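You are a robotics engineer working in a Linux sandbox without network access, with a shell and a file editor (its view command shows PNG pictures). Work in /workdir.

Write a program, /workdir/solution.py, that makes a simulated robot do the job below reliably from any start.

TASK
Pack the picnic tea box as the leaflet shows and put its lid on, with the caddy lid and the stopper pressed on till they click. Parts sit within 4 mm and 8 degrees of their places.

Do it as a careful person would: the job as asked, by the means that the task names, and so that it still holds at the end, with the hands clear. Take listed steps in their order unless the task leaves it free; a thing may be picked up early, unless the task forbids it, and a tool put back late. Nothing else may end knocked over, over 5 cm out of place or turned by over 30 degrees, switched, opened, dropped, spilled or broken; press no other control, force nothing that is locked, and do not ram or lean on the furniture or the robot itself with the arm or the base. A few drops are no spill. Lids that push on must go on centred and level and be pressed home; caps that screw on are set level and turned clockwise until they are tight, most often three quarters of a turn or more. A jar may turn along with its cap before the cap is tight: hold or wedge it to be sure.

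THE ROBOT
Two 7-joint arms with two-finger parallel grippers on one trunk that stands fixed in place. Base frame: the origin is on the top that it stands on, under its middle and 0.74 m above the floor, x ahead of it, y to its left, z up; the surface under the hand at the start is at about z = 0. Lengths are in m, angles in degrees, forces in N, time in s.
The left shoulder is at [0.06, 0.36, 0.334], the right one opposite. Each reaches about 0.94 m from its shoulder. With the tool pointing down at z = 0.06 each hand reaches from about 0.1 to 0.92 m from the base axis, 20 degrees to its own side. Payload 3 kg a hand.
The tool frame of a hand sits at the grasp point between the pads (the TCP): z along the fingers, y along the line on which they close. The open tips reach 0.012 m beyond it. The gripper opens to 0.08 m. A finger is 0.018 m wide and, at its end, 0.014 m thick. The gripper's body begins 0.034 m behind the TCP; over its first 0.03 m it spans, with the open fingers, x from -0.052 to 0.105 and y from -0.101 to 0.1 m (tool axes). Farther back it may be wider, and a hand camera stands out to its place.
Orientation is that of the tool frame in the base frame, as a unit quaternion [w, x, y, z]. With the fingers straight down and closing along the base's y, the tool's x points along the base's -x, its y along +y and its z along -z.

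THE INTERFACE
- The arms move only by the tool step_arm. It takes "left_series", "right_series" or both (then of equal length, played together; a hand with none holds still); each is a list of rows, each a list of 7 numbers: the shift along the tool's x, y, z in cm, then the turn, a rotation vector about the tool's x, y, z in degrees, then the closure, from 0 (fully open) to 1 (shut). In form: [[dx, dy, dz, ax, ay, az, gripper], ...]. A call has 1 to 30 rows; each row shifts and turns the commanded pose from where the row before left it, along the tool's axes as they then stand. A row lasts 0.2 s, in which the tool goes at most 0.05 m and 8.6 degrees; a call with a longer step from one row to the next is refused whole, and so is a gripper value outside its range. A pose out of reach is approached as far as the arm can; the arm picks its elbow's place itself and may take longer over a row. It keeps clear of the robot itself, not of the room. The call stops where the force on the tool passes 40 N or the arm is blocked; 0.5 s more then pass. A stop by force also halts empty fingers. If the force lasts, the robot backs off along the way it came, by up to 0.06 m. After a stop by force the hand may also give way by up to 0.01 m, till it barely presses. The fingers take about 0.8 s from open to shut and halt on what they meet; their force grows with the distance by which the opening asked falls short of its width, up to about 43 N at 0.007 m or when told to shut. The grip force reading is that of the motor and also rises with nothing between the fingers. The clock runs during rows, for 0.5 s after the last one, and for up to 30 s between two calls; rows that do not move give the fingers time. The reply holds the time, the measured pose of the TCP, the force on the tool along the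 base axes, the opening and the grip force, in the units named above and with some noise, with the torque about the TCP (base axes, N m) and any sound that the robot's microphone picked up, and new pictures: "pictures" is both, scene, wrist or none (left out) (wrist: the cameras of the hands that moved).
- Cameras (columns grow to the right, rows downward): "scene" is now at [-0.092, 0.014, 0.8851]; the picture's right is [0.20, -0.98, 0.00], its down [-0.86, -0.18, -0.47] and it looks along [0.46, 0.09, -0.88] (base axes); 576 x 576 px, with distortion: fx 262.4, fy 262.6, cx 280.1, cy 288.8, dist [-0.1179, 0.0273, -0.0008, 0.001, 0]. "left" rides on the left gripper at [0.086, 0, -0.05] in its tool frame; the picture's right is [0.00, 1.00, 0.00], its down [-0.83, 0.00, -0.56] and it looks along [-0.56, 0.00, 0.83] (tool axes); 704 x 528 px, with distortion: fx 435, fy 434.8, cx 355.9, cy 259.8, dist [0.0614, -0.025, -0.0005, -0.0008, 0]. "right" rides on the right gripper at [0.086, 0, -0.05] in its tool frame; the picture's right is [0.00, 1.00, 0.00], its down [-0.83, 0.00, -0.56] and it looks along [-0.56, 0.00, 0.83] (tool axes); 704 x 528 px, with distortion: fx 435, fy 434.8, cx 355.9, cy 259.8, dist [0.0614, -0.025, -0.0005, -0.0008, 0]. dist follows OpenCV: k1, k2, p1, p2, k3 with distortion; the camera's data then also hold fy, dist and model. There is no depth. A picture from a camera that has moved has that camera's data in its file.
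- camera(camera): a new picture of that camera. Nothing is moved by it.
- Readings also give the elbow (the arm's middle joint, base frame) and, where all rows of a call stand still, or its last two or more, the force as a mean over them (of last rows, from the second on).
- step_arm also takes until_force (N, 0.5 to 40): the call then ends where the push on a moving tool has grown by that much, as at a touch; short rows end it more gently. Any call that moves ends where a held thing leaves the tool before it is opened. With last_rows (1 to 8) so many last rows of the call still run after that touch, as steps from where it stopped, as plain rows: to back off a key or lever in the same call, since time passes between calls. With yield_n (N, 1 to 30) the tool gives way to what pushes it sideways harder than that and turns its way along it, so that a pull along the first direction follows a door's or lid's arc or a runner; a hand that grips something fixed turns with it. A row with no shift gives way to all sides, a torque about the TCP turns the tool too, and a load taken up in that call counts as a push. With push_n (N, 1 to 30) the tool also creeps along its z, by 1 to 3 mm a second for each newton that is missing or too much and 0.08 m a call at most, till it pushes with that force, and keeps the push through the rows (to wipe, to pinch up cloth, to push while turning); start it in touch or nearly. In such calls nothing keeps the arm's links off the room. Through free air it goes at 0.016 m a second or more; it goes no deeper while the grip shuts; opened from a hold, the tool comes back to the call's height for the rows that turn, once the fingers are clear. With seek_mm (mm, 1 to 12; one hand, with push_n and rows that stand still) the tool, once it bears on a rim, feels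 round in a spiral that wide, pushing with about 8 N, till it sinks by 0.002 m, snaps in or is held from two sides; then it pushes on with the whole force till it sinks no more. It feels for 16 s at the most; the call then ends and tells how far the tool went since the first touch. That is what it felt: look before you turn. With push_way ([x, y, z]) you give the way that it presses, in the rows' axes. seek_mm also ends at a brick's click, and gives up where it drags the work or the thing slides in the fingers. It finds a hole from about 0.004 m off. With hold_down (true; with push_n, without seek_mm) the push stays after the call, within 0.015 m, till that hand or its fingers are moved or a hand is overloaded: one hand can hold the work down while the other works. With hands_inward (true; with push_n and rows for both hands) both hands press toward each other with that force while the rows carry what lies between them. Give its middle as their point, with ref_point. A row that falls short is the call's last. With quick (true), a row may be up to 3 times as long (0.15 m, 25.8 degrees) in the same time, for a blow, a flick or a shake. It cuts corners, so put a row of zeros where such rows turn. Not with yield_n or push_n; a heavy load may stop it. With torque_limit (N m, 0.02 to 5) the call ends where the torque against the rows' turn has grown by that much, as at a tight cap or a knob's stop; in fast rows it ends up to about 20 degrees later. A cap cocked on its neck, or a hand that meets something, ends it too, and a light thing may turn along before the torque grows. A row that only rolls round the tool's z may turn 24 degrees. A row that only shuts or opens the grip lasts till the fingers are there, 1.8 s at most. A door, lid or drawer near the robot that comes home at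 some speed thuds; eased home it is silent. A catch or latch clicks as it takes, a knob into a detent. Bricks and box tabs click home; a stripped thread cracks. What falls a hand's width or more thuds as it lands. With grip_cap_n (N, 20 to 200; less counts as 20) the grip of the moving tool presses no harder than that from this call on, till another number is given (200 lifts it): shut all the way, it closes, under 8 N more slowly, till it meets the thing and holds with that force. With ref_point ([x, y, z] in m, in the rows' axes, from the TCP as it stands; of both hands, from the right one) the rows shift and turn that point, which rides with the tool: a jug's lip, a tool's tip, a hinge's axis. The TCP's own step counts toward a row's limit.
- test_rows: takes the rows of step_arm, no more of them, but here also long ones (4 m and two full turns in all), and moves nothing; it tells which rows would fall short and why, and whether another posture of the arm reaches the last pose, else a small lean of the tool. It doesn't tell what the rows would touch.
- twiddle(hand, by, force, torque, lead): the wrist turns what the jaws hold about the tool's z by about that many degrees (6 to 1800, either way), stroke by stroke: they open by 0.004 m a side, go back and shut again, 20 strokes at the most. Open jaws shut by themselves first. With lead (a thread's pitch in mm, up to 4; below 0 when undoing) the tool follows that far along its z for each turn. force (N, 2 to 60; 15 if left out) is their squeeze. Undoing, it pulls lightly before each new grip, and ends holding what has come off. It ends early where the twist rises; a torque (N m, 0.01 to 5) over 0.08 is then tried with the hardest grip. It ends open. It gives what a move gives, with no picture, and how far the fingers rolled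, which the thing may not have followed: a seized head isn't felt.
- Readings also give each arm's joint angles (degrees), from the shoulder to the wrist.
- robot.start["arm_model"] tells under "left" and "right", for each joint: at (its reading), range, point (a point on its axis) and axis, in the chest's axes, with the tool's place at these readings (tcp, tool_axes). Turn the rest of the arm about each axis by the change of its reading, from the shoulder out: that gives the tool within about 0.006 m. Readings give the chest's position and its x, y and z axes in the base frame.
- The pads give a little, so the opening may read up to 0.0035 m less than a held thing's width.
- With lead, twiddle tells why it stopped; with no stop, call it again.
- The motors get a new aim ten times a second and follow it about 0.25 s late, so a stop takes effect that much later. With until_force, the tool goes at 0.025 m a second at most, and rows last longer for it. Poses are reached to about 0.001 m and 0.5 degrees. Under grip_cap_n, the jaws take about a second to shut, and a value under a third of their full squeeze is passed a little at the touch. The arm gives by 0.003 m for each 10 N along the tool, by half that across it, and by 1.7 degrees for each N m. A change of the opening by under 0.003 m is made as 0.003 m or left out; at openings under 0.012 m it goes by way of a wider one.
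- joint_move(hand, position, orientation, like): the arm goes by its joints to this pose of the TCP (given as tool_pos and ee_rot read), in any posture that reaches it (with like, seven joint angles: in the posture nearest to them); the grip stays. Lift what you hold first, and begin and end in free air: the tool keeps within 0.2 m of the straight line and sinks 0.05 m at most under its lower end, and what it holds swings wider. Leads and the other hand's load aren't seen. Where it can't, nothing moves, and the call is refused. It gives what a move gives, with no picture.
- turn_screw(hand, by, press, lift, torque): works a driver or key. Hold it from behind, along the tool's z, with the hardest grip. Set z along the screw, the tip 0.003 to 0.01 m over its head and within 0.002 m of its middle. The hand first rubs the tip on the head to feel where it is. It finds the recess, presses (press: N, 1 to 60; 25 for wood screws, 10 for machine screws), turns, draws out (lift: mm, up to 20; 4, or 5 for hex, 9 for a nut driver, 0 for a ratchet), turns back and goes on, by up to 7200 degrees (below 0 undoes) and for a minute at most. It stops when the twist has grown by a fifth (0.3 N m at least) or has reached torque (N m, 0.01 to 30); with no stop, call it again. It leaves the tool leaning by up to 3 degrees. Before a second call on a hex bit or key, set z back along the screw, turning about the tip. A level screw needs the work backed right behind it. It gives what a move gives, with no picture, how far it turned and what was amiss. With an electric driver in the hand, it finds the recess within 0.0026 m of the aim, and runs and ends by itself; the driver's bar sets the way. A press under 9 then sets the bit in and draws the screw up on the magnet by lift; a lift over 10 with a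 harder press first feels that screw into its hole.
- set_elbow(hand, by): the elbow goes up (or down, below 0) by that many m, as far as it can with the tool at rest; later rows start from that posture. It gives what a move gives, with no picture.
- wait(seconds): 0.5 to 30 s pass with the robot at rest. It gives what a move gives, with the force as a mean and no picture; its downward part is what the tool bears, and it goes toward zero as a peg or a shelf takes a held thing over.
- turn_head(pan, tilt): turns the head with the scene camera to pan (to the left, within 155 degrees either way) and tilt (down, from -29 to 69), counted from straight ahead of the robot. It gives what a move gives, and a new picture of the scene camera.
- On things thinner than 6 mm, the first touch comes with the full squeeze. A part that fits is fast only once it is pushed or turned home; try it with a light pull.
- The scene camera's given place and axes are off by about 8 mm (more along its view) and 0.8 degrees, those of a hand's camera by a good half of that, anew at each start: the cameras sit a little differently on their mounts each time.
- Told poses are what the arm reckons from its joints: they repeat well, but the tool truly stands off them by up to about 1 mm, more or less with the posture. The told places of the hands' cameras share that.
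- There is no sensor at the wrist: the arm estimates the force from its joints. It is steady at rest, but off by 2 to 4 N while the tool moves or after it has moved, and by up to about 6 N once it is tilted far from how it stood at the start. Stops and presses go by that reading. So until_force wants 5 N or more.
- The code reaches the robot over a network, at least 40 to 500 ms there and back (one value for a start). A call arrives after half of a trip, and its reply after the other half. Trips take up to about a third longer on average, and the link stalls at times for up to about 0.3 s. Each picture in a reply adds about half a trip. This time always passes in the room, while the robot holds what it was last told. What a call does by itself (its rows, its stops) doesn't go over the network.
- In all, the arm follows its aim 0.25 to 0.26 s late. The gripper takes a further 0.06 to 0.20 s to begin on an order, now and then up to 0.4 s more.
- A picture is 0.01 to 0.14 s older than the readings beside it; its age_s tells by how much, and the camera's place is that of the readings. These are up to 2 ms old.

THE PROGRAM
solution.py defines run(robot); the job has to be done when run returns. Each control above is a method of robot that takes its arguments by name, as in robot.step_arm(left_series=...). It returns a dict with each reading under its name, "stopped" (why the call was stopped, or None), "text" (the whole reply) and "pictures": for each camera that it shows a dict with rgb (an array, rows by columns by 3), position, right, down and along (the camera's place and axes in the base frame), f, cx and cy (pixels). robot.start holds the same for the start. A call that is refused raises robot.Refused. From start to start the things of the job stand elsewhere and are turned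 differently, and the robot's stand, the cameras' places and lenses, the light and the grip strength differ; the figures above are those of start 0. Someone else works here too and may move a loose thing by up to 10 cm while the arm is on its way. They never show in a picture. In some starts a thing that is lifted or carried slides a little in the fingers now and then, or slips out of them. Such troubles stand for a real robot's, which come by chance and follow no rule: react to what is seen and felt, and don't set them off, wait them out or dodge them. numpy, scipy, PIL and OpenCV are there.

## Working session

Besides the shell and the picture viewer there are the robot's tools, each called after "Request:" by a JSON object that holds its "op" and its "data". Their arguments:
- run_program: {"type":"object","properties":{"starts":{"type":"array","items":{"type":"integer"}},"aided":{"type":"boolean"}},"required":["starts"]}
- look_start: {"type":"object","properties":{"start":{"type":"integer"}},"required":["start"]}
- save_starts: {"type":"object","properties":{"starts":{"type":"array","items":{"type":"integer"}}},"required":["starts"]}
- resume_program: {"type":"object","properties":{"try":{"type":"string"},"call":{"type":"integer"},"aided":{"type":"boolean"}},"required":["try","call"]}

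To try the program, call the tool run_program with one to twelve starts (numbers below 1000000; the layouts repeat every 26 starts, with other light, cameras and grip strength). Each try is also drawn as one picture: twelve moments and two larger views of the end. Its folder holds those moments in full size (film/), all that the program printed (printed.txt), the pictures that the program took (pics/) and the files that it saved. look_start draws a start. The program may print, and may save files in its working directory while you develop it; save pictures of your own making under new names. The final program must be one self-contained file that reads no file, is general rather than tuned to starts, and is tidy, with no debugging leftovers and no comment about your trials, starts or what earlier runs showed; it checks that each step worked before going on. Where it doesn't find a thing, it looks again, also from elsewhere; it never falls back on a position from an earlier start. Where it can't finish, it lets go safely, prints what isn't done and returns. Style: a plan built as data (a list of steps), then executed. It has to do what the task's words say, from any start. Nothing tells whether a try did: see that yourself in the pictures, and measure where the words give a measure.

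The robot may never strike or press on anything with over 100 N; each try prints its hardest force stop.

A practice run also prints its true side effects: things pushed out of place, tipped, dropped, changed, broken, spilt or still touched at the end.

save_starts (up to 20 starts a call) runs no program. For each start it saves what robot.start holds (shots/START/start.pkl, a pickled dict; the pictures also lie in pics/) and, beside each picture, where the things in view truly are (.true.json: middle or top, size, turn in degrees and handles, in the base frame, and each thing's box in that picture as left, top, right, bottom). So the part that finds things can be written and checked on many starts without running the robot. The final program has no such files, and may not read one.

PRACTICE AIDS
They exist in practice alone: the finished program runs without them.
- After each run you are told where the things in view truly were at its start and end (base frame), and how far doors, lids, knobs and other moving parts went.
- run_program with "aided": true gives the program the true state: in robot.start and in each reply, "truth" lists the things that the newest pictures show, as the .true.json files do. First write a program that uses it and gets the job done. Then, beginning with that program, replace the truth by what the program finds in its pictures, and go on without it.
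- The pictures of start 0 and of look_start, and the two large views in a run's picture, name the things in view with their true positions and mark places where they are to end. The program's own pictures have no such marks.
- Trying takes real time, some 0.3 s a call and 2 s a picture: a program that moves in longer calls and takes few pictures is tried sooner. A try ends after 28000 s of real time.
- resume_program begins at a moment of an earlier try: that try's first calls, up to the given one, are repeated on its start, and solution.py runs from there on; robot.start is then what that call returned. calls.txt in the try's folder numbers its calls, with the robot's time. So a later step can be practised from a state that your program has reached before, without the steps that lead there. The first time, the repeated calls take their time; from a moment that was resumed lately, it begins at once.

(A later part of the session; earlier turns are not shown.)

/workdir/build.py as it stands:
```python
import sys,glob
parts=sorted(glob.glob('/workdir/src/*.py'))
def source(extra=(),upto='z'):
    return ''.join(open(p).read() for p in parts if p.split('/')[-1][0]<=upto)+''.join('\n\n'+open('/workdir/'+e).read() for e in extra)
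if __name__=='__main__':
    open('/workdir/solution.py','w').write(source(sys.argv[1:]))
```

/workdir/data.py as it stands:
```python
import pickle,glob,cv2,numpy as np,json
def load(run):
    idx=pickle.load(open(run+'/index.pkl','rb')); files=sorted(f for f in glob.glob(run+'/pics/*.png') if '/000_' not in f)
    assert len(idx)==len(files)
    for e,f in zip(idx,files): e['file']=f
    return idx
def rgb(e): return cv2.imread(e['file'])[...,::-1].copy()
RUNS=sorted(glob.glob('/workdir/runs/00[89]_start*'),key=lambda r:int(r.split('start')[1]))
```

Request:
{"op": "run_program", "data": {"starts": [0,3,4,5,6,7,8,9,10,11,12,13], "aided": true}}

```text
start 0: the program ran to its end; ended at 955 s after 390 calls; force stops 0; side effects: none; picture: runs/013_start0/film.png
truly, at the start (base frame, m): picnic tea box middle [0.32, 0.133, 0.046], turned 106.0 degrees; picnic tea bowl middle [0.306, -0.082, 0.029], turned 32.0 degrees; red tea caddy middle [0.179, -0.15, 0.022], turned 147.0 degrees; brown whisk tube middle [0.427, -0.174, 0.029], turned 147.0 degrees; picnic whisk middle [0.198, -0.02, 0.037], turned 169.0 degrees; blue sweet flask middle [0.166, -0.241, 0.028], turned -4.0 degrees; inner tea tray middle [0.558, 0.387, 0.019], turned 8.0 degrees; tea scoop case middle [0.497, -0.035, 0.008], turned 80.0 degrees; tea box lid middle [0.248, 0.423, 0.017], turned 60.0 degrees; red caddy lid middle [0.546, -0.277, 0.009], turned -68.0 degrees; straw stopper middle [0.238, -0.358, 0.009], turned -152.0 degrees; tea box leaflet middle [0.65, 0.059, 0.133], turned -90.0 degrees
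truly, at the end (base frame, m): picnic tea box middle [0.319, 0.133, 0.046], turned 106.0 degrees; inner tea tray middle [0.319, 0.132, 0.105], turned -74.0 degrees; tea box lid middle [0.318, 0.131, 0.135], turned -74.0 degrees
no hand can look at the stopper
no hand can look at the stopper
no hand can look at the stopper

start 3: the program ran to its end; ended at 897 s after 401 calls; force stops 0; side effects: none; picture: runs/013_start3/film.png
truly, at the start (base frame, m): picnic tea box middle [0.228, -0.071, 0.046], turned 171.0 degrees; picnic tea bowl middle [0.42, -0.262, 0.029], turned -66.0 degrees; red tea caddy middle [0.481, -0.547, 0.022], turned 57.0 degrees; brown whisk tube middle [0.23, -0.282, 0.029], turned 53.0 degrees; picnic whisk middle [0.497, -0.049, 0.037], turned 173.0 degrees; blue sweet flask middle [0.232, -0.187, 0.028], turned 82.0 degrees; inner tea tray middle [0.531, 0.171, 0.019], turned 173.0 degrees; tea scoop case middle [0.256, -0.44, 0.008], turned 179.0 degrees; tea box lid middle [0.182, 0.207, 0.017], turned -170.0 degrees; straw stopper middle [0.504, -0.144, 0.009], turned -46.0 degrees; tea box leaflet middle [0.659, -0.161, 0.133], turned -89.0 degrees
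truly, at the end (base frame, m): picnic tea box middle [0.228, -0.07, 0.046], turned 171.0 degrees; inner tea tray middle [0.229, -0.071, 0.105], turned 171.0 degrees; tea box lid middle [0.23, -0.071, 0.135], turned 171.0 degrees
the tray is not where it was

start 4: the program ran to its end; ended at 782 s after 376 calls; force stops 0; side effects: none; picture: runs/013_start4/film.png
truly, at the start (base frame, m): picnic tea box middle [0.447, 0.101, 0.046], turned 65.0 degrees; picnic tea bowl middle [0.221, -0.055, 0.029], turned -19.0 degrees; red tea caddy middle [0.275, 0.118, 0.022], turned 117.0 degrees; brown whisk tube middle [0.092, -0.138, 0.029], turned -15.0 degrees; picnic whisk middle [0.269, -0.361, 0.037], turned 154.0 degrees; blue sweet flask middle [0.202, -0.249, 0.028], turned 174.0 degrees; inner tea tray middle [0.555, 0.438, 0.019], turned 81.0 degrees; tea scoop case middle [0.449, -0.166, 0.008], turned 93.0 degrees; tea box lid middle [0.256, 0.367, 0.017], turned -170.0 degrees; red caddy lid middle [0.309, -0.202, 0.009], turned 17.0 degrees; straw stopper middle [0.324, -0.058, 0.009], turned 4.0 degrees; tea box leaflet middle [0.689, 0.05, 0.133], turned -90.0 degrees
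truly, at the end (base frame, m): picnic tea box middle [0.448, 0.101, 0.046], turned 65.0 degrees; inner tea tray middle [0.448, 0.101, 0.105], turned -115.0 degrees; tea box lid middle [0.448, 0.101, 0.135], turned 65.0 degrees
the scoop case is not where it was

start 5: the program ran to its end; ended at 852 s after 439 calls; force stops 0; side effects: none; picture: runs/013_start5/film.png
truly, at the start (base frame, m): picnic tea box middle [0.327, -0.163, 0.046], turned -1.0 degrees; picnic tea bowl middle [0.266, -0.325, 0.029], turned 67.0 degrees; red tea caddy middle [0.48, -0.365, 0.022], turned -16.0 degrees; brown whisk tube middle [0.505, -0.201, 0.029], turned 152.0 degrees; blue sweet flask middle [0.396, -0.381, 0.028], turned -61.0 degrees; inner tea tray middle [0.486, 0.05, 0.019], turned -104.0 degrees; tea scoop case middle [0.482, -0.496, 0.008], turned 100.0 degrees; tea box lid middle [0.208, 0.084, 0.017], turned 75.0 degrees; red caddy lid middle [0.279, -0.637, 0.009], turned -127.0 degrees; straw stopper middle [0.39, -0.664, 0.009], turned -159.0 degrees; tea box leaflet middle [0.669, -0.301, 0.133], turned -90.0 degrees
truly, at the end (base frame, m): picnic tea box middle [0.332, -0.167, 0.046], turned 0.0 degrees; inner tea tray middle [0.333, -0.168, 0.105], turned 180.0 degrees; tea scoop case middle [0.333, -0.167, 0.103], turned -180.0 degrees; tea box lid middle [0.333, -0.169, 0.135], turned 0.0 degrees
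the left hand fell short
the left arm refused a move: it found no way there; nothing moved
the caddy is not where it was
the whisk does not sit properly

start 6: the program ran to its end; ended at 1091 s after 470 calls; force stops 0; side effects: none; picture: runs/013_start6/film.png
truly, at the start (base frame, m): picnic tea box middle [0.426, 0.109, 0.046], turned -74.0 degrees; picnic tea bowl middle [0.311, -0.096, 0.029], turned 11.0 degrees; red tea caddy middle [0.334, -0.387, 0.022], turned -88.0 degrees; brown whisk tube middle [0.417, -0.209, 0.029], turned -110.0 degrees; picnic whisk middle [0.327, -0.215, 0.037], turned 110.0 degrees; blue sweet flask middle [0.271, 0.022, 0.028], turned 40.0 degrees; inner tea tray middle [0.446, 0.381, 0.019], turned -109.0 degrees; tea scoop case middle [0.482, -0.077, 0.008], turned -177.0 degrees; tea box lid middle [0.237, 0.319, 0.017], turned -86.0 degrees; red caddy lid middle [0.166, -0.094, 0.009], turned 38.0 degrees; straw stopper middle [0.457, -0.295, 0.009], turned 8.0 degrees; tea box leaflet middle [0.689, 0.05, 0.133], turned -90.0 degrees
truly, at the end (base frame, m): picnic tea box middle [0.424, 0.109, 0.046], turned -74.0 degrees; picnic tea bowl middle [0.413, 0.147, 0.036], turned -63.0 degrees; red tea caddy middle [0.413, 0.148, 0.044], turned -60.0 degrees; brown whisk tube middle [0.469, 0.061, 0.036], turned -94.0 degrees; picnic whisk middle [0.469, 0.061, 0.048], turned 140.0 degrees; blue sweet flask middle [0.411, 0.045, 0.035], turned 39.0 degrees; inner tea tray middle [0.446, 0.381, 0.019], turned -109.0 degrees; tea scoop case middle [0.482, -0.077, 0.008], turned -177.0 degrees; tea box lid middle [0.237, 0.319, 0.017], turned -86.0 degrees; red caddy lid middle [0.413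, 0.148, 0.066], turned 126.0 degrees; straw stopper middle [0.398, -0.281, 0.015], turned 158.0 degrees
the stopper slipped out of the fingers
no hand can get at the stopper
no hand can get at the stopper
no hand can get at the stopper
no hand can get at the stopper
no hand can get at the stopper
no hand can get at the stopper
no hand can get at the stopper
no hand can get at the stopper
no hand can get at the stopper
no hand can get at the stopper
no hand can get at the stopper
not done: putting the stopper in its place
not done: putting the tray in its place
not done: putting the scoop case in its place
not done: putting the lid in its place

start 7: the program ran to its end; ended at 822 s after 405 calls; force stops 0; side effects: none; picture: runs/013_start7/film.png
truly, at the start (base frame, m): picnic tea box middle [0.381, -0.231, 0.046], turned 14.0 degrees; picnic tea bowl middle [0.293, -0.428, 0.029], turned 1.0 degrees; red tea caddy middle [0.542, -0.517, 0.022], turned -112.0 degrees; brown whisk tube middle [0.168, -0.221, 0.029], turned -148.0 degrees; picnic whisk middle [0.492, -0.426, 0.037], turned -84.0 degrees; blue sweet flask middle [0.428, -0.473, 0.028], turned 56.0 degrees; inner tea tray middle [0.384, 0.141, 0.019], turned 95.0 degrees; tea scoop case middle [0.227, -0.705, 0.008], turned -23.0 degrees; tea box lid middle [0.186, 0.029, 0.017], turned 70.0 degrees; tea box leaflet middle [0.669, -0.236, 0.133], turned -92.0 degrees
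truly, at the end (base frame, m): picnic tea box middle [0.385, -0.232, 0.046], turned 13.0 degrees; inner tea tray middle [0.385, -0.233, 0.105], turned 13.0 degrees; tea scoop case middle [0.386, -0.232, 0.103], turned 13.0 degrees; tea box lid middle [0.386, -0.233, 0.135], turned 14.0 degrees
the left arm found no clear way
the left arm found no clear way
the left arm found no clear way
the left arm found no clear way
the left arm refused a move: it found no way there; nothing moved
the left arm refused a move: it found no way there; nothing moved
the caddy is not where it was
the whisk does not sit properly

start 8: the program ran to its end; ended at 790 s after 374 calls; force stops 0; side effects: none; picture: runs/013_start8/film.png
truly, at the start (base frame, m): picnic tea box middle [0.283, 0.209, 0.046], turned 101.0 degrees; picnic tea bowl middle [0.351, -0.054, 0.029], turned 108.0 degrees; red tea caddy middle [0.23, -0.303, 0.022], turned -132.0 degrees; brown whisk tube middle [0.489, 0.034, 0.029], turned -76.0 degrees; picnic whisk middle [0.251, 0.029, 0.037], turned 121.0 degrees; blue sweet flask middle [0.244, -0.127, 0.028], turned -167.0 degrees; inner tea tray middle [0.5, 0.5, 0.019], turned -60.0 degrees; tea scoop case middle [0.432, 0.277, 0.008], turned -82.0 degrees; tea box lid middle [0.255, 0.47, 0.017], turned -111.0 degrees; red caddy lid middle [0.475, -0.126, 0.009], turned -157.0 degrees; straw stopper middle [0.344, -0.327, 0.009], turned -59.0 degrees; tea box leaflet middle [0.654, 0.125, 0.133], turned -91.0 degrees
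truly, at the end (base frame, m): picnic tea box middle [0.283, 0.209, 0.046], turned 101.0 degrees; inner tea tray middle [0.283, 0.209, 0.105], turned -79.0 degrees; tea box lid middle [0.283, 0.21, 0.135], turned 101.0 degrees
the caddy lid is not where it was

start 9: the program ran to its end; ended at 1238 s after 566 calls; force stops 0; side effects: none; picture: runs/013_start9/film.png
truly, at the start (base frame, m): picnic tea box middle [0.375, -0.066, 0.046], turned 175.0 degrees; picnic tea bowl middle [0.276, -0.239, 0.029], turned 16.0 degrees; red tea caddy middle [0.462, -0.195, 0.022], turned -67.0 degrees; brown whisk tube middle [0.532, -0.09, 0.029], turned 173.0 degrees; picnic whisk middle [0.288, -0.466, 0.037], turned -3.0 degrees; blue sweet flask middle [0.432, -0.454, 0.028], turned 6.0 degrees; inner tea tray middle [0.514, 0.217, 0.019], turned 50.0 degrees; tea scoop case middle [0.536, -0.367, 0.008], turned 106.0 degrees; tea box lid middle [0.186, 0.179, 0.017], turned 159.0 degrees; red caddy lid middle [0.312, -0.355, 0.009], turned -73.0 degrees; straw stopper middle [0.407, -0.547, 0.009], turned -33.0 degrees; tea box leaflet middle [0.689, -0.15, 0.133], turned -90.0 degrees
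truly, at the end (base frame, m): picnic tea box middle [0.376, -0.065, 0.046], turned 175.0 degrees; picnic tea bowl middle [0.414, -0.069, 0.036], turned -110.0 degrees; red tea caddy middle [0.414, -0.069, 0.044], turned -57.0 degrees; brown whisk tube middle [0.314, -0.091, 0.036], turned 13.0 degrees; picnic whisk middle [0.313, -0.092, 0.048], turned 67.0 degrees; blue sweet flask middle [0.319, -0.032, 0.035], turned 109.0 degrees; inner tea tray middle [0.514, 0.217, 0.019], turned 50.0 degrees; tea scoop case middle [0.536, -0.367, 0.008], turned 106.0 degrees; tea box lid middle [0.186, 0.179, 0.017], turned 159.0 degrees; red caddy lid middle [0.414, -0.069, 0.066], turned -79.0 degrees; straw stopper middle [0.365, -0.495, 0.022], turned -43.0 degrees
the whisk does not sit properly
the stopper does not go into its place
the stopper is not where it was
no hand can get at the stopper
no hand can get at the stopper
no hand can get at the stopper
no hand can get at the stopper
no hand can get at the stopper
no hand can get at the stopper
no hand can get at the stopper
no hand can get at the stopper
no hand can get at the stopper
not done: putting the stopper in its place
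not done: putting the tray in its place
not done: putting the scoop case in its place
not done: putting the lid in its place

start 10: the program ran to its end; ended at 1272 s after 647 calls; force stops 0; side effects: none; picture: runs/013_start10/film.png
truly, at the start (base frame, m): picnic tea box middle [0.42, -0.119, 0.046], turned 3.0 degrees; picnic tea bowl middle [0.343, -0.284, 0.029], turned -122.0 degrees; red tea caddy middle [0.486, -0.368, 0.022], turned 88.0 degrees; brown whisk tube middle [0.261, -0.158, 0.029], turned 144.0 degrees; picnic whisk middle [0.319, -0.429, 0.037], turned 109.0 degrees; blue sweet flask middle [0.187, -0.188, 0.028], turned -127.0 degrees; inner tea tray middle [0.56, 0.23, 0.019], turned -133.0 degrees; tea scoop case middle [0.413, -0.624, 0.008], turned -166.0 degrees; tea box lid middle [0.22, 0.101, 0.017], turned -133.0 degrees; red caddy lid middle [0.194, -0.322, 0.009], turned 160.0 degrees; straw stopper middle [0.494, -0.515, 0.009], turned 2.0 degrees; tea box leaflet middle [0.641, -0.194, 0.133], turned -90.0 degrees
truly, at the end (base frame, m): picnic tea box middle [0.422, -0.121, 0.046], turned 3.0 degrees; inner tea tray middle [0.422, -0.121, 0.105], turned -177.0 degrees; tea box lid middle [0.422, -0.122, 0.135], turned -178.0 degrees
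the right hand fell short
the caddy slipped out of the fingers
the caddy is not where it was
the caddy is not where it was
the caddy is not where it was
the caddy slipped out of the fingers
the stopper does not go into its place
the tray slipped out of the fingers

start 11: the program ran to its end; ended at 1884 s after 850 calls; force stops 0; side effects: none; picture: runs/013_start11/film.png
truly, at the start (base frame, m): picnic tea box middle [0.361, -0.127, 0.046], turned -105.0 degrees; picnic tea bowl middle [0.195, -0.166, 0.029], turned 91.0 degrees; red tea caddy middle [0.371, -0.347, 0.022], turned -144.0 degrees; brown whisk tube middle [0.501, 0.018, 0.029], turned -17.0 degrees; blue sweet flask middle [0.364, -0.619, 0.028], turned -154.0 degrees; inner tea tray middle [0.521, 0.217, 0.019], turned 96.0 degrees; tea scoop case middle [0.268, -0.343, 0.008], turned 85.0 degrees; tea box lid middle [0.21, 0.174, 0.017], turned -148.0 degrees; red caddy lid middle [0.532, -0.467, 0.009], turned 158.0 degrees; straw stopper middle [0.284, -0.538, 0.009], turned -143.0 degrees; tea box leaflet middle [0.689, -0.15, 0.133], turned -90.0 degrees
truly, at the end (base frame, m): picnic tea box middle [0.361, -0.127, 0.046], turned -105.0 degrees; picnic tea bowl middle [0.195, -0.166, 0.029], turned 91.0 degrees; red tea caddy middle [0.371, -0.347, 0.022], turned -144.0 degrees; brown whisk tube middle [0.501, 0.018, 0.029], turned -17.0 degrees; blue sweet flask middle [0.364, -0.619, 0.028], turned -154.0 degrees; inner tea tray middle [0.521, 0.217, 0.019], turned 96.0 degrees; tea scoop case middle [0.268, -0.343, 0.008], turned 85.0 degrees; tea box lid middle [0.21, 0.174, 0.017], turned -148.0 degrees; red caddy lid middle [0.532, -0.467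, 0.009], turned 158.0 degrees; straw stopper middle [0.284, -0.538, 0.009], turned -143.0 degrees
the bowl is nowhere to be seen
the bowl is nowhere to be seen
the bowl is nowhere to be seen
the bowl is nowhere to be seen
the bowl is nowhere to be seen
the bowl is nowhere to be seen
the bowl is nowhere to be seen
the bowl is nowhere to be seen
the bowl is nowhere to be seen
the bowl is nowhere to be seen
the bowl is nowhere to be seen
the bowl is nowhere to be seen
not done: putting the bowl in its place
not done: putting the caddy in its place
not done: putting the caddy lid in its place
not done: putting the tube in its place
not done: putting the whisk in its place
not done: putting the flask in its place
not done: putting the stopper in its place
not done: putting the tray in its place
not done: putting the scoop case in its place
not done: putting the lid in its place

start 12: the program ran to its end; ended at 684 s after 347 calls; force stops 0; side effects: none; picture: runs/013_start12/film.png
truly, at the start (base frame, m): picnic tea box middle [0.437, 0.128, 0.046], turned 179.0 degrees; picnic tea bowl middle [0.223, -0.079, 0.029], turned 121.0 degrees; red tea caddy middle [0.427, -0.153, 0.022], turned -138.0 degrees; brown whisk tube middle [0.546, -0.016, 0.029], turned 178.0 degrees; picnic whisk middle [0.347, -0.203, 0.037], turned -4.0 degrees; blue sweet flask middle [0.3, -0.329, 0.028], turned -104.0 degrees; inner tea tray middle [0.413, 0.332, 0.019], turned -170.0 degrees; tea scoop case middle [0.396, -0.006, 0.008], turned 160.0 degrees; tea box lid middle [0.155, 0.145, 0.017], turned -73.0 degrees; red caddy lid middle [0.376, -0.282, 0.009], turned 12.0 degrees; straw stopper middle [0.426, -0.428, 0.009], turned -38.0 degrees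; tea box leaflet middle [0.689, -0.05, 0.133], turned -90.0 degrees
truly, at the end (base frame, m): picnic tea box middle [0.437, 0.13, 0.046], turned 179.0 degrees; inner tea tray middle [0.438, 0.13, 0.105], turned 179.0 degrees; tea scoop case middle [0.438, 0.13, 0.103], turned 178.0 degrees; tea box lid middle [0.437, 0.13, 0.135], turned 178.0 degrees

start 13: the program ran to its end; ended at 1089 s after 535 calls; force stops 0; side effects: none; picture: runs/013_start13/film.png
truly, at the start (base frame, m): picnic tea box middle [0.425, -0.178, 0.046], turned 91.0 degrees; picnic tea bowl middle [0.108, -0.197, 0.029], turned -91.0 degrees; red tea caddy middle [0.445, -0.427, 0.022], turned 2.0 degrees; brown whisk tube middle [0.23, -0.236, 0.029], turned -63.0 degrees; picnic whisk middle [0.285, -0.317, 0.037], turned -111.0 degrees; inner tea tray middle [0.457, 0.185, 0.019], turned 38.0 degrees; tea scoop case middle [0.446, -0.48, 0.008], turned 0.0 degrees; tea box lid middle [0.176, 0.062, 0.017], turned 78.0 degrees; red caddy lid middle [0.38, -0.716, 0.009], turned 79.0 degrees; straw stopper middle [0.515, -0.368, 0.009], turned 42.0 degrees; tea box leaflet middle [0.662, -0.243, 0.133], turned -89.0 degrees
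truly, at the end (base frame, m): picnic tea box middle [0.426, -0.175, 0.046], turned 91.0 degrees; picnic tea bowl middle [0.428, -0.216, 0.036], turned -116.0 degrees; red tea caddy middle [0.428, -0.214, 0.044], turned 1.0 degrees; brown whisk tube middle [0.393, -0.118, 0.036], turned -180.0 degrees; picnic whisk middle [0.393, -0.118, 0.048], turned -111.0 degrees; blue sweet flask middle [0.454, -0.115, 0.035], turned 109.0 degrees; inner tea tray middle [0.457, 0.185, 0.019], turned 38.0 degrees; tea scoop case middle [0.446, -0.48, 0.008], turned 0.0 degrees; tea box lid middle [0.176, 0.062, 0.017], turned 78.0 degrees; red caddy lid middle [0.428, -0.214, 0.066], turned 107.0 degrees; straw stopper middle [0.377, -0.598, 0.026], turned -76.0 degrees
the stopper is not where it was
the stopper does not go into its place
the stopper does not go into its place
the stopper slipped out of the fingers
no hand can get at the stopper
no hand can get at the stopper
no hand can get at the stopper
no hand can get at the stopper
no hand can get at the stopper
no hand can get at the stopper
not done: putting the stopper in its place
not done: putting the tray in its place
not done: putting the scoop case in its place
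not done: putting the lid in its place
```

```bash
cd /workdir; ./lg 13_6 'STEP stopper' 'END' 200 | head -70
```

```text
=== STEP stopper 191 418s
 plan stopper ('right', 'lean 24', 'score 8.0', tips=1.5, along=24, aside=0.0, cant=0.0, yaw=0.0, lying=True, cost=0.0), None) 2s
198 pic stand True 0.98/127 mv [0.4 -0.1] 
201 pic203 445s r 1 p [455.1 -304.2 200.1] F [-1.1 0.5 0.5] w 28.6 g 0 
 stopper True 0.88/108 mv [0.9 0.1] err [0.4 0.1 -0.5] tilt 90.0/90
204 448s r 8 p [455.7 -304.6 46.4] F [-0.3 0.9 1.6] w 28.6 g 0 
206 pic still stopper True 0.66/73
207 451s r 7 uf8 p [456.5 -305.1 14.8] F [0.4 0.9 1.8] w 28.6 g 0 
208 452s r 1 p [456.3 -305. 14.8] F [0.4 0.9 1.7] w 15.8 g 26 
209 454s r 3 p [456.3 -304.8 27.3] F [-0.2 1. 1.1] w 15.8 g 26 
210 456s r 9 p [456.2 -304.8 200. ] F [-1. 2.4 1.1] w 15.8 g 27 
212 462s r 1 p [371.9 -294.3 199.6] F [3.1 0.8 1.7] w 15.8 g 26 
213 463s r 29 uf8 p [371.4 -294. 170.9] F [2.7 0.4 2.1] w 0.0 g 21 STOP r6: the held thing left the tool; the commanded pose is now the measured one heard: thud 
!!! SETBACK Lost('the stopper slipped out of the fingers')
214 464s r 1 p [371.5 -294. 170.9] F [2.7 0.5 2.4] w 12.1 g 0 
215 465s r 2 p [371.5 -293.9 199.7] F [1. -0.2 2.3] w 12.1 g 0 
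218 pic accept stopper 1.38 err [-342.4 6.2 -6.5] tilt 90.0/136
=== STEP stopper 218 469s
 plan stopper None 0s
 plan stopper None 4s
 plan stopper None 0s
!!! SETBACK Lost('no hand can get at the stopper')
221 pic accept stopper 1.01 err [-371.1 255.6 -6.5] tilt 90.0/136
230 pic accept stopper 0.38 err [-329. 233.9 -6.5] tilt 90.0/136
238 pic241 pic247 pic250 pic accept stopper 1.26 err [-342.5 726.8 -6.5] tilt 90.0/136
=== STEP stopper 250 542s
 plan stopper None 1s
 plan stopper None 5s
 plan stopper None 0s
!!! SETBACK Lost('no hand can get at the stopper')
253 pic accept stopper 0.69 err [-119.4 311.2 -6.5] tilt 90.0/136
259 pic262 pic268 pic271 pic accept stopper 1.33 err [-343.2 -165.2 -6.5] tilt 90.0/136
=== STEP stopper 271 596s
 plan stopper None 0s
 plan stopper None 3s
 plan stopper None 0s
!!! SETBACK Lost('no hand can get at the stopper')
278 pic accept stopper 1.19 err [-286.9 -327.3 -6.5] tilt 90.0/136
281 pic accept stopper 0.54 err [-256.2 -355.6 -6.5] tilt 90.0/136
284 pic287 pic293 pic296 pic accept stopper 1.29 err [-343.3 556. -6.5] tilt 90.0/136
=== STEP stopper 296 653s
 plan stopper None 1s
 plan stopper None 5s
 plan stopper None 0s
!!! SETBACK Lost('no hand can get at the stopper')
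299 pic accept stopper 0.97 err [-360.9 303.1 -6.5] tilt 90.0/136
303 pic accept stopper 0.52 err [-318.9 311.8 -6.5] tilt 90.0/136
310 pic313 pic319 pic322 pic accept stopper 1.24 err [-338.1 726.6 -6.5] tilt 90.0/136
=== STEP stopper 322 722s
 plan stopper None 0s
 plan stopper None 3s
 plan stopper None 1s
!!! SETBACK Lost('no hand can get at the stopper')
325 pic accept stopper 0.65 err [-137.8 320. -6.5] tilt 90.0/136
331 pic334 pic340 pic343 pic accept stopper 1.25 err [-344.2 -164.2 -6.5] tilt 90.0/136
=== STEP stopper 343 775s
 plan stopper None 0s
 plan stopper None 2s
 plan stopper None 0s
!!! SETBACK Lost('no hand can get at the stopper')
350 pic accept stopper 1.17 err [-287.4 -326. -6.5] tilt 90.0/136
353 pic accept stopper 0.53 err [-259.5 -354.6 -6.5] tilt 90.0/136
356 pic359 pic365 pic368 pic accept stopper 1.28 err [-344.1 556. -6.5] tilt 90.0/136
=== STEP stopper 368 834s
 plan stopper None 0s
 plan stopper None 3s
 plan stopper None 0s
!!! SETBACK Lost('no hand can get at the stopper')
371 pic accept stopper 1.12 err [-371.9 307.5 -6.5] tilt 90.0/136
375 pic accept stopper 0.79 err [-408.7 330.7 -6.5] tilt 90.0/136
```

```bash
cd /workdir; cat rv.py; ls runs/013_start6 runs/013_start6/pics | head -30
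```

```text
"""rv.py RUN n[:thing,thing] ... -> tmp/a.png"""
from vis import *
def recs(run):
    run=run if '/' in run else glob.glob('/workdir/runs/%03d_start%s'%(int(run.split('_')[0]),run.split('_')[1]))[0]
    idx=pickle.load(open(run+'/rec.pkl','rb')); files=sorted(f for f in glob.glob(run+'/pics/*.png') if '/000_' not in f)
    for e,f in zip(idx,files): e['file']=f
    return idx
def restore(e,after=True,W=[]):
    if not W: W.extend(world())
    things,arms=W
    for t in things.values(): t.riders=[]; t.move(e['poses'].get(t.name),t.name in e['poses'])
    if after:
        for n,p in e.get('after',{}).items(): things[n].move(p)
    arms[e['hand']].mount=e['mount']
    return things,pic(e,arms)
if __name__=='__main__':
    ims=[]; 
    for a in sys.argv[1:]:
        if '_' in a.split(':')[0]: R={e['n']:e for e in recs(a)}; continue
        n,*rest=a.split(':'); e=R[int(n)]; things,p=restore(e)
        names=[x.replace('-',' ') for x in rest[0].split(',') if x] if rest else list(e.get('after',{}))
        crop=len(rest)>1
        im=draw(p,[things[k] for k in names],crop=528 if crop else None)
        if crop: im=np.pad(im,((0,0),(88,88),(0,0)))
        cv2.putText(im,a,(5,20),0,0.7,(0,255,255),2); ims.append(im)
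    sheet(ims,2 if len(ims)>1 else 1)
runs/013_start6:
calls.txt
film
film.png
log.txt
pics
printed.txt
rec.pkl
solution.py

runs/013_start6/pics:
000_left.json
000_left.png
000_right.json
000_right.png
000_scene.json
000_scene.png
010_right.json
010_right.png
014_right.json
014_right.png
022_left.json
022_left.png
026_left.json
026_left.png
030_left.json
030_left.png
034_left.json
034_left.png
037_left.json
```

```bash
cd /workdir; cat vis.py; python rv.py 13_6 198 201 206 218:stopper
```

```text
import build,sys,time; exec(build.source(['dev_truth.py']))
from data import *
np.set_printoptions(precision=2,suppress=True,linewidth=220)
class FA:
    def __init__(s,scene): s.scene=scene; s.mount=np.eye(4)
def world():
    things=catalogue(); scene=list(things.values())
    st=pickle.load(open('/workdir/shots/0/start.pkl','rb'))
    scene+=[Chain(st['arm_model'][h],st['chest position']).foot for h in ('left','right')]
    return things,{h:FA(scene) for h in ('left','right')}
def pic(e,arms):
    a=arms[e['hand']]; a.pose=e['tool']; a.opening=e['opening']; return Picture(dict(e['shot'],rgb=rgb(e)),a)
def draw(p,things,crop=None,zoom=1,gamma=0.7,found=True):
    im=(255*(p.shot['rgb']/255.)**gamma).astype(np.uint8)[...,::-1].copy(); o=np.zeros(2)
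    if crop:
        uv=p.project(carry(things[0].pose,things[0].points)); c=(uv.max(0)+uv.min(0))/2; half=(uv.max(0)-uv.min(0)).max()/2*1.15+4; zoom=crop/2/half; o=c-half
    im=cv2.warpAffine(im,np.array([[zoom,0,-o[0]*zoom],[0,zoom,-o[1]*zoom]]),(crop,crop) if crop else (int(704*zoom),int(528*zoom)),flags=cv2.INTER_CUBIC)
    for t in things:
        m=p.match(t,0,2); uv=(p.project(carry(t.pose,m.points))-o)*zoom
        for q,f in zip(uv,m.found): cv2.circle(im,tuple(np.round(q*16).astype(int).tolist()),16,(0,255,0) if f else (255,0,255),-1,cv2.LINE_AA,4)
    return im[::-1,::-1].copy()
def sheet(ims,cols,out='tmp/a.png'):
    ims=list(ims)
    while len(ims)%cols: ims.append(ims[0]*0)
    cv2.imwrite(out,np.vstack([np.hstack(ims[i:i+cols]) for i in range(0,len(ims),cols)]))
def mvec(m): return np.r_[m[:3,3]*1000,np.degrees(Rotation.from_matrix(m[:3,:3]).as_rotvec())]Traceback (most recent call last):
  File "/workdir/rv.py", line 23, in <module>
    im=draw(p,[things[k] for k in names],crop=528 if crop else None)
  File "/workdir/vis.py", line 19, in draw
    m=p.match(t,0,2); uv=(p.project(carry(t.pose,m.points))-o)*zoom
  File "<string>", line 509, in match
  File "<string>", line 490, in edges
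  File "<string>", line 71, in carry
TypeError: 'NoneType' object is not subscriptable
```

View /workdir/tmp/a.png

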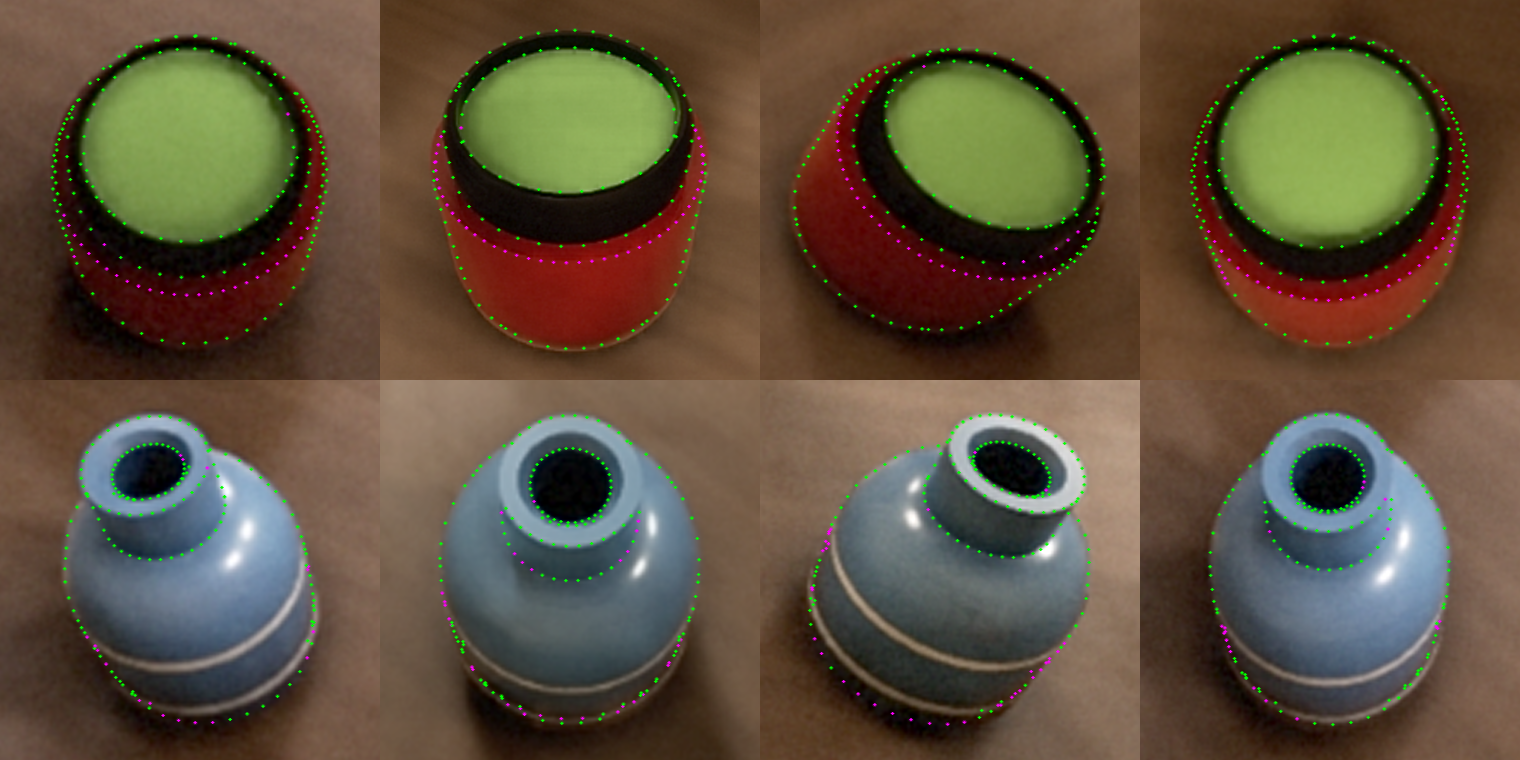

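```bash
cd /workdir; python rv.py 13_6 198 201 206 218: ; ./lg 13_9 'STEP stopper' 'no hand' 200 | head -70
```

```text
=== STEP stopper 228 483s
 plan stopper ('right', 'lean 24', 'score 6.3', tips=1.5, along=24, aside=0.0, cant=0.0, yaw=0.0, lying=True, cost=0.0), None) 2s
232 pic stand True 0.98/144 mv [-0.6 -0.6] 
235 pic238 500s r 1 p [412.2 -536.7 199.9] F [-3.4 -0.3 -0.2] w 29.2 g 0 
 stopper True 0.88/104 mv [0.9 -0.7] err [2.1 1. -0.5] tilt 90.0/90
239 503s r 8 p [413.9 -537. 46.9] F [-0.5 0.8 0.6] w 29.2 g 0 
241 pic still stopper True 0.14/73
242 506s r 7 uf8 p [414. -537.8 15.9] F [-2.2 0.4 -0.4] w 29.2 g 0 
243 508s r 1 p [413.9 -537.9 15.7] F [-2. 0.3 -0.4] w 15.5 g 30 
244 509s r 4 p [414. -537.6 27.2] F [-0.7 -1.7 -1.2] w 15.5 g 30 
245 512s r 9 p [413. -537.9 201.5] F [-0.9 -1.3 0. ] w 15.5 g 30 
248 516s r 1 p [371.9 -497.6 200. ] F [-0.2 0.2 1.3] w 15.5 g 30 
249 523s r 29 uf8 p [371.1 -498.1 57. ] F [-0.8 0.6 -1.1] w 15.5 g 30 
250 526s r 21 uf6 p [372. -497.9 41.2] F [1. -1.7 2. ] w 15.5 g 30 STOP r12: touch 
 LOWER stopper [0. 0.1 10.2]
251 533s r 30 uf16 p [371.9 -497.9 38.6] F [-2.2 -2. 0.7] w 15.5 g 31 
 JIGGLE [-0.1 0. -2.6]
252 535s r 9 uf6 p [372.1 -498.3 33. ] F [-1. -1.6 1.7] w 15.5 g 30 STOP r6: touch 
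 INSERT stopper stand True [-0.2 0.3 2. ]
 release stopper z 9.0 in box [-25.1 431.2 9. ]
253 536s r 1 p [372.1 -498.3 32.9] F [-0.8 -1.3 0.7] w 29.5 g 0 
254 537s r 4 p [371.5 -498. 52.9] F [-0.7 0.2 -0.9] w 29.5 g 0 
255 539s r 8 p [371.4 -497.8 200.2] F [0.2 1.6 1.3] w 29.5 g 0 
=== STEP stopper 255 539s
 plan stopper ('right', 'lean 0', 'score 9.3', tips=13, along=0.0, aside=0.0, cant=0.0, yaw=0.0, lying=False, cost=0.0), None) 1s
257 544s r 1 p [365.6 -494.3 199.9] F [0.7 0.1 -0.4] w 29.5 g 0 
259 pic stand True 0.93/77 mv [0.3 -0.1] 
260 547s r 7 p [366.1 -494.3 66.6] F [1.9 1.2 0.6] w 29.5 g 0 
262 pic still stand True 0.89/72
263 551s r 8 uf8 p [365.6 -494.1 31.1] F [-1.1 -0.2 1.8] w 29.5 g 0 
264 552s r 1 p [365.6 -494.1 31.1] F [-1. -0.7 2. ] w 15.8 g 29 
265 554s r 4 p [365.9 -494.4 43.5] F [0.1 -0.5 -0.1] w 15.8 g 30 
266 556s r 8 p [366.1 -494.6 199.9] F [1.4 -0.9 -0.4] w 15.8 g 30 
270 pic box True 0.82/281 mv [-0.2 -0.4] err [-0.1 0.9 0. ] tilt 0.0/0 dyaw 0.1
 flask True 0.77/144 mv [0.1 -0.1] err [-0.2 1.1 0.1] tilt 0.0/0
271 563s r 1 p [319.7 -29.3 200.2] F [0.9 -0.4 0.1] w 15.8 g 30 
272 568s r 20 uf8 p [319.8 -29.2 101.9] F [0.9 -1. 1.1] w 15.8 g 30 
273 572s r 21 uf6 p [319.7 -28.7 77.6] F [-0.2 0.3 0.2] w 15.8 g 30 STOP r20: touch 
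 LOWER stopper [-0.2 0.3 1. ]
274 574s r 8 uf14 p [320. -28.6 77.1] F [1.2 -0.7 3.9] w 15.8 g 30 STOP r8: touch 
275 577s r 10 uf22 p [320.3 -27.8 76. ] F [-0.2 -1.4 24.4] w 15.8 g 30 
 off [0.3 0.8 8.5] 0.4
276 578s r 2 p [319.8 -29.1 76.7] F [2.3 2.1 4.9] w 15.8 g 30 
 off [-0.5 -1.3 -7.8] 0.5
277 582s r 12 uf30 p [320.3 -28.5 76.8] F [2.3 0.2 3. ] w 15.8 g 30 STOP r12: touch 
 INSERT stopper flask False [-0.5 1. 0.2]
278 584s r 7 p [319.5 -28.8 198.7] F [1.1 -0.4 0.6] w 15.8 g 30 
280 pic box True 0.77/278 mv [0.2 0.2] err [-1. 1.1 0. ] tilt 0.0/0 dyaw 0.1
 flask True 0.77/145 mv [-0.9 -1.5] err [0. 0.8 0.1] tilt 0.0/0
281 587s r 1 p [319.5 -30.6 198.8] F [-0.6 -2.2 1.5] w 15.8 g 30 
282 592s r 20 uf8 p [319.4 -30.2 103.1] F [1.6 -1.3 2.7] w 15.8 g 30 
283 596s r 22 uf6 p [319.6 -30.2 76.8] F [-0.8 0.1 1.7] w 15.8 g 30 STOP r21: touch 
 LOWER stopper [0.1 0.8 0.2]
284 599s r 8 uf14 p [319.6 -30. 76.7] F [1.4 -0.2 4.8] w 15.8 g 30 STOP r8: touch 
285 602s r 10 uf22 p [320. -30. 76.7] F [0.1 1.2 5.2] w 15.8 g 30 STOP r10: touch 
286 605s r 12 uf30 p [319.8 -29.5 76.5] F [0.6 -0.6 7.1] w 15.8 g 31 STOP r12: touch 
 INSERT stopper flask False [-0.7 1.2 -0.1]
287 607s r 7 p [319.4 -30.4 198.6] F [-0.3 0. 0.9] w 15.8 g 30 
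289 pic box True 0.78/281 mv [0. -0.] err [-1. 1.1 0. ] tilt 0.0/0 dyaw -0.0
 flask True 0.77/143 mv [0.4 -0.8] err [-0.5 1.1 0.1] tilt 0.0/0
290 610s r 1 p [319.6 -30.1 198.7] F [0.3 -1.5 1. ] w 15.8 g 30 
291 615s r 20 uf8 p [318.8 -31.6 102.7] F [0.7 -1.1 1.7] w 15.8 g 30 
292 620s r 21 uf6 p [319.4 -31.1 77.2] F [-0.2 1.5 1.8] w 15.8 g 30 STOP r20: touch 
 LOWER stopper [0. 0.1 0.6]
293 622s r 8 uf14 p [319.2 -30.9 76.9] F [2.2 1.5 4.5] w 15.8 g 30 STOP r8: touch 
294 625s r 10 uf22 p [319.2 -31. 76.7] F [-0.5 -1.3 5. ] w 15.8 g 30 STOP r10: touch 
295 629s r 12 uf30 p [318.9 -30.9 76.5] F [-0.6 -0.3 7.3] w 15.8 g 30 STOP r12: touch 
 INSERT stopper flask False [-0.4 -0.1 -0.1]
296 631s r 7 p [319. -30.4 199.2] F [-0.2 -1.5 0.3] w 15.8 g 30 
!!! SETBACK Setback('the stopper does not go into its place')
```

View /workdir/tmp/a.png

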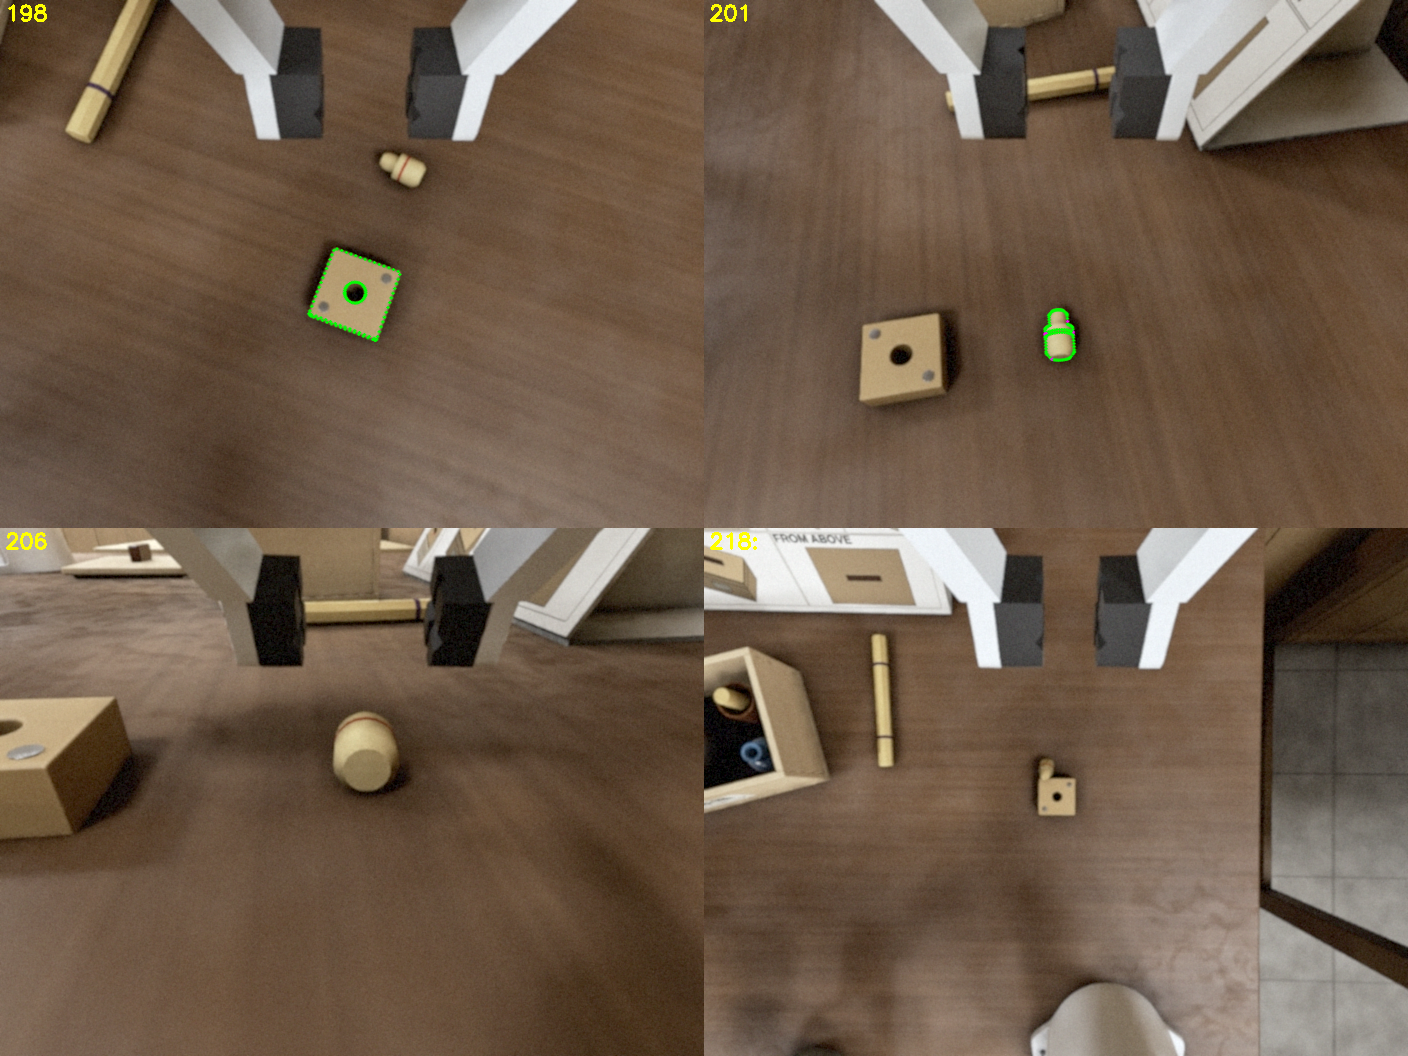

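```bash
cd /workdir; for s in 0 3 4 5 7 8 9 10 12 13; do echo "-- $s"; ./lg 13_$s 'STEP stopper' 'STEP tray' 150 | grep -E "LOWER|INSERT|JIGG|heard|SETBACK|uf(14|22|30)" | head -14 | sed -e 's/ p \[[^]]*\]//' ; done
```

```text
-- 0
!!! SETBACK Setback('no hand can look at the stopper')
!!! SETBACK Setback('no hand can look at the stopper')
!!! SETBACK Setback('no hand can look at the stopper')
 LOWER stopper [0.4 -0.3 0.8]
 LOWER stopper [-0.1 -0.2 0.3]
 INSERT stopper stand True [-0.1 -0.2 0.3]
 LOWER stopper [-0.3 -0.4 0.6]
275 690s r 8 uf14 F [-0.9 0.3 2. ] w 15.6 g 43 STOP r8: touch 
276 693s r 10 uf22 F [-0.4 -1.4 13.3] w 15.6 g 43 heard: snap 
 INSERT stopper flask True [-1.5 -0. -0.6]
-- 3
 LOWER stopper [0.6 0.1 0.8]
 LOWER stopper [-0.4 -0.2 0.5]
 INSERT stopper stand True [-0.4 -0.2 0.5]
 LOWER stopper [-1.1 -0.8 1.2]
288 672s r 8 uf14 F [1.3 0.7 0. ] w 16.0 g 38 STOP r7: touch 
289 675s r 10 uf22 F [0.9 -0.1 2.1] w 16.0 g 38 STOP r10: touch heard: snap 
 INSERT stopper flask True [-1.3 0. -0.5]
-- 4
 LOWER stopper [0.1 -0.7 0.9]
 LOWER stopper [-0.2 -0.8 0.2]
 INSERT stopper stand True [-0.2 -0.8 0.2]
 LOWER stopper [-0.6 0.3 0.6]
265 576s l 8 uf14 F [-0.4 0.3 3.8] w 15.8 g 35 STOP r8: touch 
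266 578s l 10 uf22 F [-5.1 2.7 23.2] w 15.8 g 35 heard: snap 
 INSERT stopper flask True [-0.7 0.2 -1. ]
-- 5
 LOWER stopper [0.1 0.5 -0.5]
 LOWER stopper [-0.3 0.2 1. ]
 INSERT stopper stand True [-0.3 0.2 1. ]
 LOWER stopper [-0. -0.1 1. ]
347 693s r 8 uf14 F [-0.5 -0.4 -1.1] w 15.7 g 42 STOP r8: touch heard: snap | stops so far: 1 
 INSERT stopper flask True [-0.7 -0.8 -0.1]
-- 7
 LOWER stopper [-0.6 0.3 1.2]
 INSERT stopper stand True [-0.6 0.3 1.2]
 LOWER stopper [-1.1 -0.4 0.7]
313 654s r 8 uf14 F [-0.9 1.5 4.3] w 15.8 g 31 STOP r7: touch 
314 657s r 10 uf22 F [-5.2 0.2 21.6] w 15.8 g 31 heard: snap 
 INSERT stopper flask True [-1.4 0.4 -1.2]
-- 8
 LOWER stopper [0.3 0.6 0.6]
 INSERT stopper stand True [0.3 0.6 0.6]
 LOWER stopper [-0.7 0.9 0.8]
258 556s r 8 uf14 F [-1.4 -0.1 3.2] w 15.8 g 32 STOP r8: touch 
259 559s r 10 uf22 F [-2. -5. 18.5] w 15.8 g 32 
261 563s r 12 uf30 F [-3.8 -5.3 21.1] w 15.8 g 32 heard: snap 
 INSERT stopper flask True [-0.7 0.4 -1.2]
-- 9
 LOWER stopper [0. 0.1 10.2]
 JIGGLE [-0.1 0. -2.6]
 INSERT stopper stand True [-0.2 0.3 2. ]
 LOWER stopper [-0.2 0.3 1. ]
274 574s r 8 uf14 F [1.2 -0.7 3.9] w 15.8 g 30 STOP r8: touch 
275 577s r 10 uf22 F [-0.2 -1.4 24.4] w 15.8 g 30 
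277 582s r 12 uf30 F [2.3 0.2 3. ] w 15.8 g 30 STOP r12: touch 
 INSERT stopper flask False [-0.5 1. 0.2]
 LOWER stopper [0.1 0.8 0.2]
284 599s r 8 uf14 F [1.4 -0.2 4.8] w 15.8 g 30 STOP r8: touch 
285 602s r 10 uf22 F [0.1 1.2 5.2] w 15.8 g 30 STOP r10: touch 
286 605s r 12 uf30 F [0.6 -0.6 7.1] w 15.8 g 31 STOP r12: touch 
 INSERT stopper flask False [-0.7 1.2 -0.1]
 LOWER stopper [0. 0.1 0.6]
-- 10
 LOWER stopper [-0.4 0.4 17.3]
 JIGGLE [0.8 -0.1 -0.4]
 JIGGLE [0.4 -0.3 -1.3]
 INSERT stopper stand False [-1.3 0.3 16.1]
!!! SETBACK Setback('the stopper does not go into its place')
 LOWER stopper [-2. -0.2 0.6]
 LOWER stopper [0.6 -0.5 0.4]
 INSERT stopper stand True [0.6 -0.5 0.4]
 LOWER stopper [-0.9 -0.1 0.4]
529 1075s r 8 uf14 F [0.5 3.2 1.2] w 15.6 g 42 STOP r8: touch 
530 1078s r 10 uf22 F [-0.1 1.4 1.3] w 15.6 g 42 STOP r10: touch heard: snap 
 INSERT stopper flask True [-1. 0. -0.9]
-- 12
 LOWER stopper [-0.1 0.1 -0. ]
 INSERT stopper stand True [-0.1 0.1 -0. ]
 LOWER stopper [0.5 0.6 0.2]
240 485s l 8 uf14 F [1.5 -0.8 1. ] w 15.8 g 36 STOP r7: touch 
241 488s l 10 uf22 F [1.8 -0.7 -0.2] w 15.8 g 36 STOP r10: touch heard: snap 
 INSERT stopper flask True [0.5 -0.2 -0.9]
-- 13
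 LOWER stopper [1.2 0. -0.1]
!!! SETBACK Lost('the stopper is not where it was')
 LOWER stopper [0.1 -0.3 -0.3]
 INSERT stopper stand True [0.1 -0.3 -0.3]
 LOWER stopper [-0.5 0.4 0.9]
311 625s r 8 uf14 F [-1.6 0.2 3.3] w 15.9 g 28 STOP r8: touch 
312 628s r 10 uf22 F [-0.7 0.3 4.2] w 15.9 g 28 STOP r10: touch 
313 631s r 12 uf30 F [-0.5 0.7 5.1] w 15.9 g 28 STOP r12: touch 
 INSERT stopper flask False [-0.9 0.7 -1.4]
 LOWER stopper [-0.6 1. -1.4]
320 647s r 8 uf14 F [-0.1 0.1 4.5] w 15.9 g 28 STOP r8: touch 
321 650s r 10 uf22 F [-0.5 -0.3 3.5] w 15.9 g 28 STOP r10: touch 
322 653s r 13 uf30 F [-0.6 0.2 4.9] w 15.9 g 28 STOP r13: touch 
 INSERT stopper flask False [-0.8 1.5 -1.6]
```

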